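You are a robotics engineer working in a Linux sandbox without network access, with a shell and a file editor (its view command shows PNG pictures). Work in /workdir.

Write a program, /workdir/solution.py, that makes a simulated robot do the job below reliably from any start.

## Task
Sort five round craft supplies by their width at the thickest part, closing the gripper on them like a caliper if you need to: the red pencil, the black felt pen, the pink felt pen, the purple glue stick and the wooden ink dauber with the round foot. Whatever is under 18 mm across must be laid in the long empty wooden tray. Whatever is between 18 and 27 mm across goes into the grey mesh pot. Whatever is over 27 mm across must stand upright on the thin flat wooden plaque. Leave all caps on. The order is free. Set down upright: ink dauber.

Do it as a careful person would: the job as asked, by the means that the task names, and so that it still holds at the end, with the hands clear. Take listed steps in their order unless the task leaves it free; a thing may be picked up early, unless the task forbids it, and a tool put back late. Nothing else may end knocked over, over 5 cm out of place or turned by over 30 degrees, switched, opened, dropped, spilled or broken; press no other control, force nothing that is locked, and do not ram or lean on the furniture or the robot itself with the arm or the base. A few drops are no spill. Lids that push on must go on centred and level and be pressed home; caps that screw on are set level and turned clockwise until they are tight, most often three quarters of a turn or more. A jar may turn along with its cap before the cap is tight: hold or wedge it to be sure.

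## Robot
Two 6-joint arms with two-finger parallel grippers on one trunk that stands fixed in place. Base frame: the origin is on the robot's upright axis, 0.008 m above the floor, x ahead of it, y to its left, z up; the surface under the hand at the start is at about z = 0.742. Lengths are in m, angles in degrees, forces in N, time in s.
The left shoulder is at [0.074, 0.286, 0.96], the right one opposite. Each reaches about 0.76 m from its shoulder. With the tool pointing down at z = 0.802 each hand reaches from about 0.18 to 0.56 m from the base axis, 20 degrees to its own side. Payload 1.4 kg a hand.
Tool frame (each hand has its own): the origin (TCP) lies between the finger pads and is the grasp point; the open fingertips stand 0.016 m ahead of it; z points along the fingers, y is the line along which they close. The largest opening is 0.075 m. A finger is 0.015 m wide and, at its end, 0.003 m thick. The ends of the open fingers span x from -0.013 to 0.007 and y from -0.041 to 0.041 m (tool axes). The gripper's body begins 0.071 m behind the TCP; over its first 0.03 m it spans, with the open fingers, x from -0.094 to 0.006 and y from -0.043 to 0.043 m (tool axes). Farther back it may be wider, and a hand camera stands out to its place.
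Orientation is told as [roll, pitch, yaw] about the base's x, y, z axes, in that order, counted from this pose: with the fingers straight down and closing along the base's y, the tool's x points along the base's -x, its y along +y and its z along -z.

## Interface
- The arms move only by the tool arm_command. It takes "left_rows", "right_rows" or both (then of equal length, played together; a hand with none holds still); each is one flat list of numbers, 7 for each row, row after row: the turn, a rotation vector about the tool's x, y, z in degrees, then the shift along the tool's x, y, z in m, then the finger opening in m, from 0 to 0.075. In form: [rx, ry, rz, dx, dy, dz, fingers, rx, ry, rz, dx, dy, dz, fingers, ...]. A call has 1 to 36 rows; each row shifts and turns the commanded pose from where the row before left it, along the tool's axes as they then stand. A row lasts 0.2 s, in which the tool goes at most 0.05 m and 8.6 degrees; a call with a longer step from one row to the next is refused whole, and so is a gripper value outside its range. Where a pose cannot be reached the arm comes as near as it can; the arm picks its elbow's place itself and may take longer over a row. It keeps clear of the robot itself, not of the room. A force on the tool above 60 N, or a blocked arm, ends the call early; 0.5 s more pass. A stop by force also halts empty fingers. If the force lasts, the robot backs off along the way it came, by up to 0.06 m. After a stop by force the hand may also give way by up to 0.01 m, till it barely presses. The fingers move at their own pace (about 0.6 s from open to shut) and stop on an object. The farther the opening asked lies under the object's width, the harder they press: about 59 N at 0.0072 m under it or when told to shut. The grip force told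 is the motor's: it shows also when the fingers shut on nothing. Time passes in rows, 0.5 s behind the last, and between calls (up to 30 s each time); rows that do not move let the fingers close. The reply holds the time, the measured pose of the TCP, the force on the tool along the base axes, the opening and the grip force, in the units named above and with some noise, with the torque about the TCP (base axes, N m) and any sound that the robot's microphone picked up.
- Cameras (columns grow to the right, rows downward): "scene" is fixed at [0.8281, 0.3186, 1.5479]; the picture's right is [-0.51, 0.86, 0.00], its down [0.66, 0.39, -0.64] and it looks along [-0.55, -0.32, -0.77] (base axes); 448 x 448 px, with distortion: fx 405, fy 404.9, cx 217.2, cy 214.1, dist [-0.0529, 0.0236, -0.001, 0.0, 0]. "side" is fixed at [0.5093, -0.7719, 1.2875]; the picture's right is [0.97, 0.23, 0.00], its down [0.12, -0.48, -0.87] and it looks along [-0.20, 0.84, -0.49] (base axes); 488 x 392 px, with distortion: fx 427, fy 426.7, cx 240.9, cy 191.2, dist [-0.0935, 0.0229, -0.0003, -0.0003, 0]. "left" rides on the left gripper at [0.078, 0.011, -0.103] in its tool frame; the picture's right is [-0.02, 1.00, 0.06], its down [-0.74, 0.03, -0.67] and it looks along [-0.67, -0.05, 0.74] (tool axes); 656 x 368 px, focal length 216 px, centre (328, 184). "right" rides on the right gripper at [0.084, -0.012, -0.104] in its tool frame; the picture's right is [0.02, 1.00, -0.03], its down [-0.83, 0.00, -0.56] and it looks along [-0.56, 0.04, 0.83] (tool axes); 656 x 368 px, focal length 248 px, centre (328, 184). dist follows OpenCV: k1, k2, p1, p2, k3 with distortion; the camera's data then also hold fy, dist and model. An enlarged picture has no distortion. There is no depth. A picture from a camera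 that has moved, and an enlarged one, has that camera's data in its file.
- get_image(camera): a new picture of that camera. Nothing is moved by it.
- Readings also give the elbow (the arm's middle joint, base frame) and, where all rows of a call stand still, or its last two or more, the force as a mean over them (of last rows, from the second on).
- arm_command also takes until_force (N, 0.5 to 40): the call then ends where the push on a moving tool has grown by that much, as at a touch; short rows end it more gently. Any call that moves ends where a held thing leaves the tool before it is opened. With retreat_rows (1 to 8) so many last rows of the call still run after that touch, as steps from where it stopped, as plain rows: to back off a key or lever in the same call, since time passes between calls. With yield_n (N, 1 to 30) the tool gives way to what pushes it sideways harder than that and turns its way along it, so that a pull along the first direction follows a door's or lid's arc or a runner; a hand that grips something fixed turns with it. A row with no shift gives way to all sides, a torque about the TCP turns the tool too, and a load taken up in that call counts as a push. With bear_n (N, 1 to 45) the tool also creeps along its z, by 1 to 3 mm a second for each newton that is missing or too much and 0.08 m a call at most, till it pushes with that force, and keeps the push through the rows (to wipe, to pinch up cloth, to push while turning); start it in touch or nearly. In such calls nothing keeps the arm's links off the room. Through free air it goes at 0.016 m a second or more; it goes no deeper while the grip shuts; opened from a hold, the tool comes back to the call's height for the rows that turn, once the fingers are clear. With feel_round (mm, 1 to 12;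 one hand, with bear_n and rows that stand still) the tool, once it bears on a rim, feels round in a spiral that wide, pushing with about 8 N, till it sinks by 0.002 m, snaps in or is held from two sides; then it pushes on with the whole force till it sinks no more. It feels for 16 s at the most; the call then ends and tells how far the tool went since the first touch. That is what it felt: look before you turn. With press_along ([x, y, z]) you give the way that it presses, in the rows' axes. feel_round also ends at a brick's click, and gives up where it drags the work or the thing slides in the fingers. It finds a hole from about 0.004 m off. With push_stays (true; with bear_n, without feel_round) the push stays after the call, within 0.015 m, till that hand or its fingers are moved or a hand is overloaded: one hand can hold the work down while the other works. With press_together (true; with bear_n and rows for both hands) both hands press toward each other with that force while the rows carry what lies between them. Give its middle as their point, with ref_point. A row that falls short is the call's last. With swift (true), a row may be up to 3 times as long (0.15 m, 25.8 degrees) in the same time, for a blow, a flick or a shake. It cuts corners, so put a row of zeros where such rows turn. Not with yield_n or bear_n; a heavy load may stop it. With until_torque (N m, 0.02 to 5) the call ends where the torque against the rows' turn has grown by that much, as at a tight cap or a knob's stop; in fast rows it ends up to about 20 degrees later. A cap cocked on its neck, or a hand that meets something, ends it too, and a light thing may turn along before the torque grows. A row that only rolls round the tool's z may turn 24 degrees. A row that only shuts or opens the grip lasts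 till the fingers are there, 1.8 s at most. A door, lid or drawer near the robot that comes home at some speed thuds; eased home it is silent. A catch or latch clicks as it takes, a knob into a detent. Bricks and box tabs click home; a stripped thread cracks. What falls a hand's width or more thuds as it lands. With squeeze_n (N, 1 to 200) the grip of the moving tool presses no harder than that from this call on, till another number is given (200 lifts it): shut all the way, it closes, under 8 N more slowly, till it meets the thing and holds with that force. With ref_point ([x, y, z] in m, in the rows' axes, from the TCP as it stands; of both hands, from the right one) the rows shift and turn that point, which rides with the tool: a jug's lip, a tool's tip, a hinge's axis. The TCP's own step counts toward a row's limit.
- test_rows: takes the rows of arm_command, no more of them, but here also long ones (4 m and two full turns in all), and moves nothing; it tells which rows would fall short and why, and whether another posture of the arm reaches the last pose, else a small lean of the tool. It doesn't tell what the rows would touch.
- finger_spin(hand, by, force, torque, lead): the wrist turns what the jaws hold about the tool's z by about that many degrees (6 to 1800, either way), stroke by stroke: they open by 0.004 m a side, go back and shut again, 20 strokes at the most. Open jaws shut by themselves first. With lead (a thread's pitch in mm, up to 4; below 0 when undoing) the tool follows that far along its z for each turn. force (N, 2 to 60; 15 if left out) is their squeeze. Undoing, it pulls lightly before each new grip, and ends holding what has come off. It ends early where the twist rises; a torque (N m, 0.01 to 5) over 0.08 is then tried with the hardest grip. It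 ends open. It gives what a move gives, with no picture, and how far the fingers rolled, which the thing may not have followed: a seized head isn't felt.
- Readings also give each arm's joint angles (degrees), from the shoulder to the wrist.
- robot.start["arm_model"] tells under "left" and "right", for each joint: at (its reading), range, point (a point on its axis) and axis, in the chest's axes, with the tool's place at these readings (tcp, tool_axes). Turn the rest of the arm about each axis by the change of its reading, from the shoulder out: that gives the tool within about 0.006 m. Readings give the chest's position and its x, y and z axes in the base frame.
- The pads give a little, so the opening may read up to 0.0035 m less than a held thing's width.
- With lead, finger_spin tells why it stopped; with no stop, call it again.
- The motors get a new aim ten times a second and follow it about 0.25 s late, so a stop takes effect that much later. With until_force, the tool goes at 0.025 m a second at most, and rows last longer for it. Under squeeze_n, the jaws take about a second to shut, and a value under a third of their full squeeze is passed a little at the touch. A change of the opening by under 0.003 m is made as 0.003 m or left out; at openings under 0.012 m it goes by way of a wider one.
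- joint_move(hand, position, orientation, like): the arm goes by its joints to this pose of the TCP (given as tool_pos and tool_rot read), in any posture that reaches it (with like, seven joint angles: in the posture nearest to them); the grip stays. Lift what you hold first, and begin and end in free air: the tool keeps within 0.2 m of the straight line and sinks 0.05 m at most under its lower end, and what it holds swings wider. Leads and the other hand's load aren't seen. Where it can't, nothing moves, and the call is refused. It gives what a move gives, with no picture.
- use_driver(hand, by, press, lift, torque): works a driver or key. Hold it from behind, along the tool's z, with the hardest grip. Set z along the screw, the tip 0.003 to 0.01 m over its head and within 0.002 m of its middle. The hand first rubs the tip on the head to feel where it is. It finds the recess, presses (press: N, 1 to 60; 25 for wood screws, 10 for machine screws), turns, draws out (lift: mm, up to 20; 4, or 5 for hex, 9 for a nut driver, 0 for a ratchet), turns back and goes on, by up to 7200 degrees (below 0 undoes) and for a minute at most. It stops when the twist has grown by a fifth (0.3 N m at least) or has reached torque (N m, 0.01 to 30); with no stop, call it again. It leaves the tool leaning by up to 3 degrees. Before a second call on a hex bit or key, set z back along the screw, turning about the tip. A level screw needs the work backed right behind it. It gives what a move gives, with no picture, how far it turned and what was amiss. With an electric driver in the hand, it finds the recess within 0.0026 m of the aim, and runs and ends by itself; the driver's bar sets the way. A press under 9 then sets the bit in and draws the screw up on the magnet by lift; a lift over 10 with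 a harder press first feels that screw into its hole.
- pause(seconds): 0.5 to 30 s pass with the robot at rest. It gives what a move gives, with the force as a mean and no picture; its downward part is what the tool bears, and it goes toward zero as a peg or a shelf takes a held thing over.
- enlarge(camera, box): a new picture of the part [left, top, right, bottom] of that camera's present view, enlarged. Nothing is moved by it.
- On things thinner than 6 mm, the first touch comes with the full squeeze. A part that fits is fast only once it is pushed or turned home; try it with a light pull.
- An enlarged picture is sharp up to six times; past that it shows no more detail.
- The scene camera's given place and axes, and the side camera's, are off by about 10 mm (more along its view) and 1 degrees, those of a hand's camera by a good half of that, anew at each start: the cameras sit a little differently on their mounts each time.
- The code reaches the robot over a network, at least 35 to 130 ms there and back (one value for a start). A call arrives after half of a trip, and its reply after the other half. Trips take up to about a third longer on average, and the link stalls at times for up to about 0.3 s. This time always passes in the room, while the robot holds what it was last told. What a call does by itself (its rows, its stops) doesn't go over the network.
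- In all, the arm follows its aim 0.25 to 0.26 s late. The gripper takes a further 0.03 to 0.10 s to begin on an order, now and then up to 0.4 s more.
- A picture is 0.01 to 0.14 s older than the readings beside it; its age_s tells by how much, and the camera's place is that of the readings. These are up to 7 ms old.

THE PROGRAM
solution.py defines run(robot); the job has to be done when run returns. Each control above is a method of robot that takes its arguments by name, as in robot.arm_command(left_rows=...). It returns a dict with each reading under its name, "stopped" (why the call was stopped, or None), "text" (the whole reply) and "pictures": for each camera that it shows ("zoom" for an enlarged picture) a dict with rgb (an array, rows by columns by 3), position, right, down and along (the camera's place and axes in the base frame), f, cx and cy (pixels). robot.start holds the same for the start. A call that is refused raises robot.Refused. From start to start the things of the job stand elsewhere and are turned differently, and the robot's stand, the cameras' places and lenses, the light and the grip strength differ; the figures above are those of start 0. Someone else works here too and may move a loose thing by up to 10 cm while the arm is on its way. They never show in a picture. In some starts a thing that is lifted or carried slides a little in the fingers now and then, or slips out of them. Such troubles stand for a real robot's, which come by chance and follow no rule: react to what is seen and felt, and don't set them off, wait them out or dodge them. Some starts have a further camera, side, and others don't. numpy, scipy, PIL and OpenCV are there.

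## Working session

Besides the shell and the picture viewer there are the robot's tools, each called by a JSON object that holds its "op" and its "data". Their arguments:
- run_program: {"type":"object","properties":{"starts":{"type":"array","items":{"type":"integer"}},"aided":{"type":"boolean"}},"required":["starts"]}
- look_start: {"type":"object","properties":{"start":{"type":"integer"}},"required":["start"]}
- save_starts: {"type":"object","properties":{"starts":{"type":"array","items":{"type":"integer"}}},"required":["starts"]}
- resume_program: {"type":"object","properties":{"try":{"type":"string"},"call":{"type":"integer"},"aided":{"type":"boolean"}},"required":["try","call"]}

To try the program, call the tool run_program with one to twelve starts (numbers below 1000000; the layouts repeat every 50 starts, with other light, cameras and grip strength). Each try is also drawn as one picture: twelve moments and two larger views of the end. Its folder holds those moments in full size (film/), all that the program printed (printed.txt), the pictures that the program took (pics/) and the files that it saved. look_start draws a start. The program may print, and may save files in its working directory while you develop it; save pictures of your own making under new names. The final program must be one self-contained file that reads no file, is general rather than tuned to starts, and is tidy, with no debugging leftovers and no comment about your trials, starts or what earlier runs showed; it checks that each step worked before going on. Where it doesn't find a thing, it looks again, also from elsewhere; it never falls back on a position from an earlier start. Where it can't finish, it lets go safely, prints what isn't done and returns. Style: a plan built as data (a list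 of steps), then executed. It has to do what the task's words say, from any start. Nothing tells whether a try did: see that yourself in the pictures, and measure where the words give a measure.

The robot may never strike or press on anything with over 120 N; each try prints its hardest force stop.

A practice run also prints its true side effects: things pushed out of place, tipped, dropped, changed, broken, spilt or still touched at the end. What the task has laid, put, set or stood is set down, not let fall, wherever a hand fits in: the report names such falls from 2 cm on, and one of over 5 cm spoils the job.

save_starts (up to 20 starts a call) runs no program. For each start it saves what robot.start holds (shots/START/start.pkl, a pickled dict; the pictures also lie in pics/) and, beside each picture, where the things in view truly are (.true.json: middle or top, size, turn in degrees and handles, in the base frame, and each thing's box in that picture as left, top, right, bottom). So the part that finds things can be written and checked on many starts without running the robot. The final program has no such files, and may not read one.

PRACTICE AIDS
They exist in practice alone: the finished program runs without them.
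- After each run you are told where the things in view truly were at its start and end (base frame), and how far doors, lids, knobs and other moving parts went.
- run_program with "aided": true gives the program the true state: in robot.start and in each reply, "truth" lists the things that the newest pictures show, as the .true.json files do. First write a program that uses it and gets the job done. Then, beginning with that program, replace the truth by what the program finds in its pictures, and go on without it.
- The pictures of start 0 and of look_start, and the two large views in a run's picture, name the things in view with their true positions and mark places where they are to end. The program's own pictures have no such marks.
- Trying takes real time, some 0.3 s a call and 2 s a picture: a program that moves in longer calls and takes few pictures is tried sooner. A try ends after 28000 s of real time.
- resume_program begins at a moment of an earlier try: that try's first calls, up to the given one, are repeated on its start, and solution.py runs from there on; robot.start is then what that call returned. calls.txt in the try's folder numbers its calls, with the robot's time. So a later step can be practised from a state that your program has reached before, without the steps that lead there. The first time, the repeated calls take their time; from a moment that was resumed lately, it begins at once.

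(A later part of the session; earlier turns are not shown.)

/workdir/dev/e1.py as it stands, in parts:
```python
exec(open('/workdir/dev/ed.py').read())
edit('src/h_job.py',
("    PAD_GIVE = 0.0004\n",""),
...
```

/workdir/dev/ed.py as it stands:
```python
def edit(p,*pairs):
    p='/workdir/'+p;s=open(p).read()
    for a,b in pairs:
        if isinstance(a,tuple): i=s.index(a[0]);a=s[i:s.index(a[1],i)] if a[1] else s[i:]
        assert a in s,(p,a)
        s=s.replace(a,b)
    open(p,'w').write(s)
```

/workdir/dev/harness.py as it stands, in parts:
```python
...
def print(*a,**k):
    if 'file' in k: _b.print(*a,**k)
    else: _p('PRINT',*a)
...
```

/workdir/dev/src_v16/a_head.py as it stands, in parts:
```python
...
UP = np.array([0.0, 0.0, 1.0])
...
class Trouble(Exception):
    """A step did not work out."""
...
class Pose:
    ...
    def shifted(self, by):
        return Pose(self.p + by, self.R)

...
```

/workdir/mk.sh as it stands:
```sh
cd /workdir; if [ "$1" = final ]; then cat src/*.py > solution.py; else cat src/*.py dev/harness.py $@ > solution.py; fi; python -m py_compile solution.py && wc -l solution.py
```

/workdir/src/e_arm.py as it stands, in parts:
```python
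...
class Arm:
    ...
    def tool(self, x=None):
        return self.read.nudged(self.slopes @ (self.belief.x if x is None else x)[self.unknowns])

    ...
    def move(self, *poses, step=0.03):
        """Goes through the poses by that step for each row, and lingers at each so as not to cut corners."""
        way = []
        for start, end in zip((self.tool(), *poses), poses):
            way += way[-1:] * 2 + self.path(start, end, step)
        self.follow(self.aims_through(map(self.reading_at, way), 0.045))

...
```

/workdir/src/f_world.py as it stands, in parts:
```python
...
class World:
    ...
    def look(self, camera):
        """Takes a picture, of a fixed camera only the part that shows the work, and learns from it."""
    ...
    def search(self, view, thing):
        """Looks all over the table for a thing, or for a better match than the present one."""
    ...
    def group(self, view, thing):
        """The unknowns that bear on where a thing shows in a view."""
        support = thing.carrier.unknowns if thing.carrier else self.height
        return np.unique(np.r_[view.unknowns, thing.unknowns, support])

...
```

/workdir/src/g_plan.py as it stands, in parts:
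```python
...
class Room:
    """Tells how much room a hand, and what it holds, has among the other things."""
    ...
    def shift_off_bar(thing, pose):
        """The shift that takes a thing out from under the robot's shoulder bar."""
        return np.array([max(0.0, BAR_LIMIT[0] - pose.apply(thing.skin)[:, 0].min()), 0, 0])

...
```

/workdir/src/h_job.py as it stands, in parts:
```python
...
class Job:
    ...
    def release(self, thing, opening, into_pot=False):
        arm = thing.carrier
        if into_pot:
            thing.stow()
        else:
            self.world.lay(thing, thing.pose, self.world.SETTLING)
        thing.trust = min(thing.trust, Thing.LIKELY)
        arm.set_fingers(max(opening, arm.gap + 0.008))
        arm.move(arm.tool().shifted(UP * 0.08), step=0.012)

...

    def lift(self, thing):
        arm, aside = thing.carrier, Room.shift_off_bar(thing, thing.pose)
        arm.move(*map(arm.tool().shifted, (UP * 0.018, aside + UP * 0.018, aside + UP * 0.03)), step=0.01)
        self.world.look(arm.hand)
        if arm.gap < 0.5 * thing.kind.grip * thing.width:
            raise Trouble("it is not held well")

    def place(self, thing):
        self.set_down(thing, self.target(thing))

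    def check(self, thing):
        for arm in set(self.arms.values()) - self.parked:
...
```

```bash
cd /workdir && sed -n 335,425p runs/020_start76/out.txt | cut -c1-230; echo; sed -n 222,285p runs/020_start77/out.txt | cut -c1-230
```

```text
  [62] left 0.2s tray:89/62 pink:93/71 red:100/58 blac:91/80 plaq:87/100 pot:98/39 ink:94/100
       err table 0.7478 tray -2,-7,-2 | pink -8,-8,-1 | red -2,-9,-2 | blac -7,-8,-2 | ink -2,-9,-2 | pot -1,-9,-2
STEP pick ink dauber cpu 44
  approach right 373,-114,766 yaw -56 tilt 40 open 51 dip 30 cost 1.9
    #197 416s l n16 p 247.9,484.3,968.4 r 1,1,20 F 2,1,0 g 20.8/0 
    #198 422s r n27 p 373.4,-96.1,876.4 r 5,-38,-60 F -0,-0,2 g 51.3/0 
  [63] right 0.1s plaq:98/100 ink:100/100 pot:87/65
       err table 0.7476 tray -2,-7,-3 | pink -8,-8,-2 | red -2,-9,-2 | blac -7,-8,-2 | plaq -2,-9,-3 | ink -2,-9,-2 | pot -1,-9,-2
    #200 426s r n18 p 371.6,-95.3,799.5 r 5,-39,-59 F 0,-1,2 g 51.3/0 
  [64] right 0.1s plaq:98/62 ink:97/100 pot:89/57
       err table 0.7476 tray -2,-7,-3 | pink -8,-8,-1 | red -2,-9,-2 | blac -7,-8,-2 | plaq -3,-9,-3 | ink -2,-9,-2 | pot -2,-9,-2
    #202 429s r n8 p 370.5,-93.9,770.5 r 5,-39,-59 F 0,-0,2 g 51.3/0 
  [65] right 0.1s plaq:100/38 ink:55/100 pot:97/39
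       err table 0.7476 tray -2,-7,-3 | pink -8,-8,-1 | red -2,-9,-2 | blac -7,-8,-2 | plaq -3,-9,-3 | ink -2,-9,-2 | pot -1,-9,-2
  -> True -0.9,-0.2,0.7,0.4,0.1,-0.4
    #204 432s r n3 p 369.9,-95.0,769.3 r 4,-39,-59 F 0,-0,1 g 22.4/24 
STEP measure ink dauber cpu 45
PRINT ink dauber: 30.8 mm across, goes to the plaque
STEP lift ink dauber cpu 45
    #205 434s r n11 p 366.9,-99.7,793.9 r 3,-39,-59 F 1,0,-3 g 22.4/24 
  [66] right 0.1s plaq:100/64 pot:94/52
       err table 0.7477 tray -2,-7,-3 | pink -8,-8,-1 | red -2,-9,-2 | blac -7,-8,-2 | plaq -3,-9,-3 | ink -3,-10,-3 HELD tilt 92/95 foot 0.763 in -17.6,-0.0,20.5 | pot -2,-9,-2
STEP place ink dauber cpu 45
  approach right 473,-189,810 yaw -84 tilt -52 open 39 dip 15 cost 0.7
    #207 437s r n23 p 368.1,-102.7,848.9 r 3,-37,-59 F -1,1,1 g 0.0/40 stopped in row 5 (right hand): the held thing left the tool; the commanded pose is now the measured one
TROUBLE place ink dauber stopped in row 5 (right hand): the held thing left the tool; the commanded pose is now the measured one
PRINT place ink dauber given up: stopped in row 5 (right hand): the held thing left the tool; the commanded pose is now the measured one
STEP let_go cpu 45
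    #209 440s r n3 p 368.2,-102.8,848.9 r 3,-37,-59 F -0,0,0 g 30.0/0 
    #210 443s r n9 p 367.3,-105.1,922.7 r 2,-38,-58 F -0,0,-2 g 30.0/0 
STEP survey cpu 45
    #211 448s r n21 p 249.9,-477.8,970.6 r -1,-2,-20 F -2,3,-2 g 30.0/0 
  [67] scene 2.9s tray:85/99 pink:75/100 red:98/97 blac:87/100 plaq:100/100 pot:97/100 ink:0/100! ?pink[86,75] ?glue[] ?ink[42,42]
       err table 0.7477 tray -1,-8,-2 | pink -8,-7,-1 | red -2,-9,-2 | blac -7,-9,-2 | plaq -3,-9,-2 | ink 32,-39,-1 | pot -1,-9,-2
  [68] side 1.0s plaq:95/80 pot:100/54 red:95/50 tray:96/100 ink:3/100! ?pink[-6,-7] ?glue[] ?ink[65,47]*
       err table 0.7477 tray -2,-8,-3 | pink -8,-7,-1 | red -2,-9,-2 | blac -7,-8,-2 | plaq -3,-9,-3 | ink -4,-12,-1
    #214 456s l n18 p 302.5,207.0,951.6 r -1,8,-15 F 1,0,2 g 20.8/0 
  [69] left 1.5s tray:83/62 red:100/59 plaq:94/100 pot:100/39 blac:91/80 pink:93/72 ink:98/100 ?ink[85,24]
       err table 0.7474 tray -2,-7,-3 | pink -8,-8,-1 | red -2,-9,-2 | blac -8,-8,-3 | ink -2,-10,-2 | pot -1,-9,-2
    #216 462s l n16 p 248.1,485.1,966.4 r 1,2,20 F 3,2,1 g 20.8/0 
    #217 466s r n18 p 303.3,-189.0,954.5 r 0,4,15 F 0,-0,2 g 30.0/0 
  [70] right 0.2s tray:92/100 red:100/98 blac:98/55 plaq:100/55 pink:99/100 ink:82/88
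       err table 0.7474 tray -2,-8,-3 | pink -8,-8,-2 | red -2,-9,-2 | blac -8,-8,-2 | plaq -3,-10,-3 | ink -3,-10,-2 | pot -1,-9,-2
STEP pick ink dauber cpu 52
  approach right 331,-97,768 yaw -222 tilt -25 open 51 dip 30 cost 4.0
    #219 473s r n28 p 326.9,-75.9,875.7 r -4,24,136 F 0,-0,2 g 51.0/0 
  [71] right 0.2s tray:100/59 pink:85/84 red:99/70 blac:100/54 plaq:100/38 pot:71/59 ink:97/100
       err table 0.7472 tray -1,-9,-3 | pink -8,-8,-2 | red -2,-8,-2 | blac -8,-8,-3 | plaq -3,-10,-3 | ink -3,-10,-2 | pot -2,-9,-2
    #221 478s r n17 p 326.9,-77.0,801.9 r -4,24,136 F 0,-0,2 g 51.0/0 
  [72] right 0.1s red:90/58 ink:100/100 pot:75/33
       err table 0.7471 tray -1,-9,-3 | pink -8,-8,-2 | red -2,-8,-2 | blac -8,-8,-3 | plaq -2,-10,-3 | ink -2,-9,-2 | pot -3,-10,-3
    #223 480s r n9 p 326.3,-78.3,770.4 r -4,24,135 F -1,-0,3 g 51.0/0 
  [73] right 0.1s ink:100/100
       err table 0.7469 tray -1,-9,-3 | pink -8,-8,-2 | red -2,-8,-3 | blac -8,-8,-3 | plaq -2,-10,-3 | ink -2,-10,-2 | pot -2,-10,-3
    #225 482s r n3 p 326.6,-78.2,770.5 r -4,24,135 F -1,1,3 g 51.0/0 
  -> True -0.9,-0.1,1.1,-0.2,0.2,0.1
    #226 484s r n3 p 327.7,-76.7,770.7 r -5,24,135 F -1,-0,3 g 22.7/25 
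STEP measure ink dauber cpu 52
PRINT ink dauber: 30.9 mm across, goes to the plaque
STEP lift ink dauber cpu 52
    #227 487s r n11 p 325.6,-80.9,795.7 r -4,25,136 F -0,0,-3 g 20.0/21 
  [74] right 0.1s red:100/42 ink:100/60 pot:74/30
       err table 0.7466 tray -1,-9,-4 | pink -8,-8,-2 | red -2,-7,-3 | blac -8,-7,-3 | plaq -2,-10,-4 | ink -2,-9,10 HELD tilt 89/96 foot 0.751 in 15.2,-0.3,14.8 | pot -2,-11,-3
STEP place ink dauber cpu 53
  approach right 473,-189,805 yaw -264 tilt 56 open 39 dip 15 cost 3.4
    #229 490s r n23 p 396.0,-115.5,847.4 r -3,-11,119 F -1,-0,0 g 0.0/11 stopped in row 11 (right hand): the held thing left the tool; the commanded pose is now the measured one
TROUBLE place ink dauber stopped in row 11 (right hand): the held thing left the tool; the commanded pose is now the measured one
PRINT place ink dauber given up: stopped in row 11 (right hand): the held thing left the tool; the commanded pose is now the measured one
STEP let_go cpu 53
    #231 494s r n3 p 395.9,-115.1,847.6 r -3,-11,119 F 0,0,-0 g 30.0/0 
    #232 496s r n9 p 393.4,-117.0,920.9 r -2,-11,119 F -0,-1,-3 g 30.0/0 
STEP survey cpu 53
    #233 502s r n25 p 254.0,-480.6,968.9 r -1,-2,-20 F 3,-2,1 g 30.0/0 
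  [75] scene 2.6s tray:84/100 pink:85/100 red:100/98 blac:87/100 plaq:100/100 pot:95/100 ink:0/100! ?glue[] ?ink[31,30]
       err table 0.7467 tray -2,-9,-4 | pink -8,-7,-2 | red -2,-8,-3 | blac -8,-8,-3 | plaq -3,-10,-3 | ink 11,-102,-2 | pot -1,-10,-3
  [76] side 1.0s plaq:95/81 pot:100/60 red:92/50 tray:90/100 ink:10/84! ?glue[] ?ink[88,44]*
       err table 0.7467 tray -2,-8,-4 | pink -8,-7,-2 | red -2,-8,-3 | blac -8,-8,-3 | plaq -3,-10,-3 | ink -3,-12,-2
    #236 510s l n18 p 304.2,208.3,951.6 r -1,9,-15 F 0,1,2 g 20.8/0 
  [77] left 0.2s tray:89/62 red:98/60 plaq:95/100 pot:96/42 blac:92/87 pink:87/63 ink:100/100
       err table 0.7465 tray -2,-8,-4 | pink -8,-8,-2 | red -2,-9,-3 | blac -8,-8,-3 | ink -2,-9,-3 | pot -1,-10,-3
    #238 514s l n16 p 248.5,485.1,965.2 r 1,2,20 F 2,2,0 g 20.8/0 
    #239 518s r n19 p 301.5,-189.0,955.0 r 1,5,15 F 1,-1,2 g 30.0/0 
  [78] right 0.2s tray:91/100 pink:99/100 red:100/99 blac:100/53 plaq:95/56 ink:85/100
       err table 0.7465 tray -2,-8,-4 | pink -8,-8,-2 | red -2,-8,-3 | blac -8,-8,-3 | plaq -2,-10,-4 | ink -2,-9,-3 | pot -1,-10,-3
STEP pick ink dauber cpu 57
  approach right 362,-46,766 yaw -4 tilt 40 open 51 dip 30 cost 5.1
    #241 523s r n18 p 358.9,-24.8,881.7 r 5,-41,-7 F 0,-0,2 g 51.0/0 
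  [79] right 0.2s tray:99/46 pink:99/76 red:99/69 blac:100/31 plaq:97/100 ink:98/91 pot:85/83
       err table 0.7464 tray -2,-8,-4 | pink -8,-8,-2 | red -2,-8,-3 | blac -8,-8,-3 | plaq -3,-10,-4 | ink -2,-9,-3 | pot -1,-9,-3
    #243 528s r n17 p 358.9,-23.4,804.8 r 4,-42,-8 F 1,-0,3 g 51.0/0 
  [80] right 0.2s tray:98/40 pink:100/31 red:100/59 plaq:96/100 ink:98/68 pot:97/52

       err table 0.7529 tray -2,-5,-6 | pink 0,-1,-8 | red 1,-4,-6 | blac 1,0,-13 | glue -2,-2,-5 | plaq -1,-5,-5 | ink -2,-5,-4 | pot -0,-4,-6
    #136 323s r n17 p 321.8,-159.4,790.7 r 2,-36,-1 F 1,-1,3 g 51.0/0 
  [38] right 0.1s glue:69/78 plaq:91/53 ink:95/100 pot:90/71
       err table 0.7531 tray -2,-5,-6 | pink 0,-1,-8 | red 1,-4,-5 | blac 1,0,-12 | glue -1,-2,-5 | plaq -1,-5,-5 | ink -2,-5,-4 | pot -0,-4,-6
    #138 325s r n8 p 321.9,-161.4,764.4 r 2,-36,-1 F -2,-1,8 g 51.0/0 
  [39] right 0.1s glue:85/71 plaq:100/29 ink:97/100 pot:88/59
       err table 0.7534 tray -2,-5,-5 | pink 1,-1,-8 | red 1,-4,-5 | blac 1,0,-12 | glue -2,-2,-4 | plaq -1,-5,-5 | ink -2,-4,-4 | pot -0,-4,-5
    #140 327s r n4 p 321.7,-161.1,764.4 r 2,-36,-1 F -2,-3,2 g 51.0/0 
    #141 328s r n3 p 321.7,-161.1,764.4 r 2,-36,-1 F -2,-3,3 g 51.0/0 
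    #142 330s r n3 p 321.7,-161.1,764.4 r 2,-36,-1 F -2,-3,2 g 51.0/0 
  -> True -2.4,-0.9,-1.0,0.1,0.0,-0.2
    #143 332s r n3 p 323.2,-159.0,765.5 r 2,-36,-1 F -0,-1,1 g 22.8/21 
STEP measure ink dauber cpu 31
PRINT ink dauber: 30.9 mm across, goes to the plaque
STEP lift ink dauber cpu 31
    #144 335s r n11 p 321.9,-160.4,792.8 r 2,-37,-1 F 1,-1,-4 g 22.8/22 
  [40] right 0.1s glue:74/75 plaq:99/72 pot:95/100
       err table 0.7535 tray -2,-5,-5 | pink 0,-1,-8 | red 1,-4,-5 | blac 1,0,-12 | glue -2,-2,-4 | plaq -1,-4,-5 | ink 1,-3,-3 HELD tilt 92/95 foot 0.776 in -19.6,-0.0,20.5 | pot -0,-5,-5
STEP place ink dauber cpu 31
  approach right 427,-153,817 yaw -78 tilt -51 open 39 dip 15 cost 0.4
    #146 336s r n27 p 322.7,-161.0,815.0 r 2,-38,-2 F 1,-0,-5 g 22.8/22 right hand out of reach, approached as far as the arm can: row 1 (row 1: the arm would meet the robot's body; short by 0.003 m and 0.0 degrees)
TROUBLE place ink dauber the right arm did not get there
PRINT place ink dauber given up: the right arm did not get there
STEP let_go cpu 31
  approach right 381,31,773 yaw 46 tilt 39 open 39 dip 20 cost 7.1
    #148 342s r n16 p 385.0,22.8,816.1 r 5,-34,38 F 1,0,3 g 22.8/22 
  [41] right 0.2s tray:89/39 GATE pink:88/51 GATE blac:100/56 glue:98/100 pot:91/87
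       err table 0.7534 tray -2,-5,-5 | pink 30,17,-8 | red 1,-4,-5 | blac 8,32,-12 | glue -2,-3,-4 | plaq -1,-4,-5 | ink -2,-3,-3 HELD tilt 90/93 foot 0.797 in -19.6,-0.0,20.5 | pot -1,-4,-5
    #150 344s r n8 p 380.9,23.5,785.5 r 4,-34,39 F -0,-1,2 g 22.8/21 
  [42] right 0.2s tray:85/33 pink:41/55! blac:100/52 glue:96/100 pot:94/76
       err table 0.7533 tray -2,-5,-5 | pink 30,17,-8 | red 1,-4,-5 | blac 10,34,-12 | glue -2,-3,-4 | plaq -1,-5,-5 | ink -2,-3,-4 HELD tilt 89/93 foot 0.766 in -19.6,-0.0,20.5 | pot -1,-4,-6
    #152 347s r n7 p 384.5,23.9,767.3 r 5,-35,39 F -1,-0,3 g 22.8/22 
  [43] right 0.2s blac:100/41 glue:97/85 pot:81/63
       err table 0.7533 tray -2,-5,-6 | pink 30,17,-8 | red 1,-4,-5 | blac 11,33,-12 | glue -2,-3,-4 | plaq -1,-5,-5 | ink -2,-4,-4 HELD tilt 90/95 foot 0.748 in -19.6,-0.0,20.5 | pot -1,-5,-6
    #154 348s r n4 p 386.2,24.4,767.5 r 5,-35,38 F -4,-2,1 g 22.8/22 
    #155 350s r n3 p 387.2,23.6,767.5 r 5,-35,38 F 0,1,-0 g 22.8/21 
  -> True -0.6,-0.3,-1.0,0.2,0.0,0.1
    #156 351s r n3 p 387.6,24.2,767.3 r 5,-36,38 F 1,2,-0 g 38.8/0 
    #157 354s r n9 p 384.5,20.8,835.1 r 5,-35,39 F -0,0,-3 g 38.8/0 
STEP pick pink felt pen cpu 32
  approach right 289,115,773 yaw 6 tilt 10 open 22 dip 30 cost 6.1
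    #158 358s r n18 p 300.9,99.9,877.1 r -2,-8,2 F 2,4,1 g 22.8/0 
  [44] right 0.5s tray:95/64 blac:8/100! glue:92/100 plaq:97/100 pot:92/53 GATE pink:99/73 red:100/72 ink:100/100 ?blac[67,43]
       err table 0.7530 tray -1,-4,-6 | pink 1,-2,-8 | red -0,-4,-6 | blac 12,34,-12 | glue -1,-4,-5 | plaq -1,-5,-5 | ink -3,-3,-4 | pot -0,-5,-6
    #160 360s r n3 p 297.8,99.9,874.5 r -3,-8,2 F 4,6,1 g 22.8/0 
  -> False 30.2,15.6,94.0,-0.8,0.1,1.9
  approach left 261,96,772 yaw 4 tilt -0 open 32 dip 30 cost 4.4
    #161 368s r n36 p 256.4,-465.3,969.6 r 2,5,-25 F 3,-2,1 g 22.8/0 
    #162 369s r n1 p 255.5,-465.3,970.0 r 2,5,-25 F 0,-1,0 g 22.8/0 
    #163 375s l n26 p 262.6,88.8,880.1 r -3,-2,5 F 0,0,2 g 32.0/0 
  [45] left 0.5s tray:88/81 pink:100/84 red:100/100 glue:81/98 plaq:89/100 blac:9/100! ?blac[94,82]*
       err table 0.7530 tray -1,-4,-6 | pink 1,-2,-8 | red -0,-5,-6 | blac 1,1,-13 | glue -1,-4,-5 | plaq -1,-5,-5 | ink -3,-3,-4 | pot -0,-5,-6
    #165 379s l n17 p 258.1,89.6,806.8 r -2,-2,5 F -0,0,2 g 32.0/0 
  [46] left 0.6s tray:81/78 pink:98/86 red:100/100 glue:71/64 plaq:99/100 blac:64/97 ?blac[73,65]
       err table 0.7529 tray -1,-4,-6 | pink 1,-2,-8 | red -0,-5,-6 | blac 1,2,-13 | glue -2,-4,-5 | plaq -1,-5,-5 | ink -3,-3,-4 | pot -0,-5,-6
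    #167 382s l n9 p 259.2,89.1,777.7 r -2,-2,4 F -1,0,5 g 32.0/0 
  [47] left 0.2s tray:80/73 pink:99/84 red:100/100 glue:72/47 plaq:99/100 blac:88/97
       err table 0.7529 tray -0,-4,-6 | pink 1,-2,-8 | red -0,-5,-6 | blac 1,3,-13 | glue -2,-4,-5 | plaq -1,-5,-5 | ink -3,-3,-4 | pot -0,-5,-6
    #169 384s l n3 p 259.4,89.4,777.7 r -2,-2,5 F -1,1,4 g 32.0/0 
    #170 385s l n3 p 259.4,89.4,777.7 r -2,-2,5 F 0,0,4 g 32.0/0 
    #171 387s l n3 p 258.9,88.9,777.7 r -2,-2,4 F 1,0,4 g 32.0/0 
  -> True 0.0,0.1,1.8,-0.1,0.2,0.0
    #172 389s l n3 p 258.9,89.2,777.7 r -2,-2,4 F 1,-0,4 g 11.9/20 
STEP measure pink felt pen cpu 34
```

```bash
cd /workdir && cat > dev/t13.py <<'E'
import glob,re,sys,collections
R=collections.defaultdict(list)
for f in sorted(glob.glob('/workdir/runs/0[12]*_start*/out.txt')):
    if int(f.split('/')[-2][:3])<12: continue
    step='';last=None;g0=None
    for l in open(f):
        if l.startswith('STEP'):
            step=l.strip().rsplit(' cpu',1)[0][5:]
            if step.startswith('lift'): g0=last
        m=re.search(r'#(\d+) .* g ([\d.]+)/',l)
        if m:
            last=float(m.group(2))
            if step.startswith('lift'): R[step[5:]].append((round(last-g0,1),g0,f.split('/')[-2],m.group(1)))
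for k,v in R.items(): print(k,len(v),sorted(v)[:5])
E
python dev/t13.py; grep -h -B3 "left the tool" runs/01[2-46-9]*/out.txt runs/00*/out.txt runs/01[01]*/out.txt| grep "^    #.*left the" | cut -c1-150; grep -l "#.*left the tool" runs/*/out.txt
```

```text
ink dauber 96 [(-22.7, 22.7, '015_start52', '23'), (-22.6, 22.6, '020_start79', '21'), (-22.5, 22.5, '015_start83', '22'), (-22.5, 22.5, '020_start74', '23'), (-22.4, 22.4, '015_start51', '21')]
pink felt pen 92 [(-11.8, 11.8, '015_start53', '39'), (-11.8, 11.8, '015_start83', '70'), (-11.8, 11.8, '020_start79', '72'), (-11.7, 11.7, '015_start52', '92'), (-11.7, 11.7, '020_start74', '78')]
red pencil 97 [(-7.4, 7.4, '020_start79', '56'), (-7.3, 7.3, '015_start51', '90'), (-7.2, 7.2, '015_start53', '85'), (-7.1, 7.1, '020_start77', '96'), (-7.0, 7.0, '015_start83', '55')]
black felt pen 92 [(-11.8, 11.8, '015_start53', '53'), (-11.8, 11.8, '020_start79', '40'), (-11.7, 11.7, '015_start52', '58'), (-11.7, 11.7, '020_start74', '42'), (-11.6, 11.6, '015_start51', '55')]
glue stick 95 [(-26.3, 26.3, '020_start79', '91'), (-26.1, 26.1, '015_start51', '37'), (-25.7, 25.7, '015_start52', '75'), (-25.7, 25.7, '015_start83', '37'), (-25.7, 25.7, '020_start74', '96')]
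    #43 96s r n21 p 443.0,-253.8,970.1 r 4,-32,6 F -1,1,1 g 0.0/0 stopped in row 5 (right hand): the held thing left the tool; the commanded pose is n
    #92 183s l n17 p 407.6,-63.4,933.3 r -1,-26,-47 F 0,1,-0 g 0.0/13 stopped in row 5 (left hand): the held thing left the tool; the commanded pose i
runs/010_start1/out.txt
runs/011_start12/out.txt
runs/015_start51/out.txt
runs/020_start76/out.txt
```

```bash
cd /workdir && sed -i "s/if step.startswith('lift'): R\[step\[5:\]\].append((round(last-g0,1),g0,f.split('\/')\[-2\],m.group(1)))/if step.startswith('lift'): R[step[5:]].append((round(last-g0,1),g0,f.split('\/')[-2],m.group(1)));step=''/; s/<12: continue/<9: continue/" dev/t13.py && python dev/t13.py; for r in 010_start1 011_start12 015_start51; do grep -h -B9 "^    #.*left the tool" runs/$r/out.txt | grep "^    #\|STEP" | cut -c1-130; echo; done
```

```text
ink dauber 86 [(-2.7, 22.7, '020_start76', '227'), (-0.4, 22.7, '013_start22', '17'), (-0.1, 22.4, '010_start4', '17'), (-0.1, 22.7, '019_start73', '23'), (-0.1, 22.7, '020_start74', '161')]
glue stick 87 [(-10.9, 24.8, '015_start51', '152'), (-0.3, 26.0, '015_start52', '151'), (-0.1, 25.1, '019_start73', '117'), (0.0, 21.8, '013_start20', '83'), (0.0, 22.0, '019_start70', '80')]
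black felt pen 82 [(-0.3, 11.8, '014_start34', '44'), (-0.3, 11.8, '018_start68', '63'), (-0.3, 11.8, '019_start68', '61'), (-0.3, 11.9, '010_start3', '62'), (-0.3, 11.9, '012_start15', '62')]
pink felt pen 80 [(-0.4, 11.9, '013_start22', '82'), (0.0, 11.5, '011_start11', '92'), (0.0, 11.5, '011_start7', '106'), (0.0, 11.5, '012_start16', '87'), (0.0, 11.5, '014_start31', '81')]
red pencil 87 [(-0.3, 7.0, '019_start68', '110'), (-0.2, 7.1, '018_start80', '105'), (-0.2, 7.2, '020_start74', '205'), (0.0, 6.7, '015_start83', '160'), (0.0, 6.8, '011_start12', '65')]
    #40 91s r n3 p 451.9,-251.1,839.3 r 4,-34,6 F -4,-0,1 g 26.2/24 
STEP measure glue stick cpu 18
STEP lift glue stick cpu 18
    #41 93s r n6 p 446.6,-251.9,861.7 r 4,-33,6 F -1,0,-3 g 26.2/24 
STEP place glue stick cpu 18
    #43 96s r n21 p 443.0,-253.8,970.1 r 4,-32,6 F -1,1,1 g 0.0/0 stopped in row 5 (right hand): the held thing left the tool; the

    #89 178s l n3 p 413.5,-69.4,826.4 r -1,-29,-48 F 2,-2,-0 g 22.6/22 
STEP measure glue stick cpu 16
STEP lift glue stick cpu 16
    #90 180s l n6 p 408.7,-64.9,839.5 r -1,-28,-47 F -0,-0,-4 g 22.6/22 
STEP place glue stick cpu 16
    #92 183s l n17 p 407.6,-63.4,933.3 r -1,-26,-47 F 0,1,-0 g 0.0/13 stopped in row 5 (left hand): the held thing left the tool; 

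    #149 309s r n6 p 424.6,-193.0,762.6 r 5,18,-36 F 0,-0,2 g 45.9/0 
    #151 312s r n3 p 423.9,-193.0,761.2 r 5,17,-36 F -1,-0,1 g 24.8/25 
STEP measure glue stick cpu 38
STEP lift glue stick cpu 38
    #152 315s r n11 p 420.5,-194.7,784.0 r 4,18,-36 F 4,0,-3 g 13.9/14 stopped in row 11 (right hand): the held thing left the too
```

```bash
cd /workdir && python - <<'E'
exec(open('dev/ed.py').read())
edit('src/h_job.py',(("    def lift(self, thing):","    def place(self, thing):"),
'''    def lift(self, thing):
        """Raises a thing a little, and puts it down again if it starts to slide out of the fingers."""
        arm, gap, aside = thing.carrier, thing.carrier.gap, Room.shift_off_bar(thing, thing.pose)
        arm.move(*map(self.taken_at.shifted, (UP * 0.018, aside + UP * 0.018, aside + UP * 0.03)), step=0.01)
        self.world.look(arm.hand)
        if arm.gap < gap - 0.0015:
            arm.move(self.taken_at.shifted(aside + UP * 0.01), step=0.005)
            self.release(thing, thing.width + 0.012)
            raise Trouble("it is not held well")

'''))
E
grep -n -A16 "def lift" src/h_job.py; sh mk.sh
```

```text
206:    def lift(self, thing):
207-        """Raises a thing a little, and puts it down again if it starts to slide out of the fingers."""
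208-        arm, gap, aside = thing.carrier, thing.carrier.gap, Room.shift_off_bar(thing, thing.pose)
209-        arm.move(*map(self.taken_at.shifted, (UP * 0.018, aside + UP * 0.018, aside + UP * 0.03)), step=0.01)
210-        self.world.look(arm.hand)
211-        if arm.gap < gap - 0.0015:
212-            arm.move(self.taken_at.shifted(aside + UP * 0.01), step=0.005)
213-            self.release(thing, thing.width + 0.012)
214-            raise Trouble("it is not held well")
215-
216-    def place(self, thing):
217-        self.set_down(thing, self.target(thing))
218-
219-    def check(self, thing):
220-        for arm in set(self.arms.values()) - self.parked:
221-            self.world.look(arm.hand)
222-        self.look_around([thing, self.target(thing)])
1585 solution.py
```

```bash
cd /workdir && python - <<'E'
exec(open('dev/ed.py').read())
edit('src/h_job.py',("""        arm, gap, aside = thing.carrier, thing.carrier.gap, Room.shift_off_bar(thing, thing.pose)
        arm.move(*map(self.taken_at.shifted,""","""        arm = thing.carrier
        start, gap, aside = arm.tool(), arm.gap, Room.shift_off_bar(thing, thing.pose)
        arm.move(*map(start.shifted,"""),("arm.move(self.taken_at.shifted(aside","arm.move(start.shifted(aside"))
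E
sh mk.sh
```

```text
1586 solution.py
```

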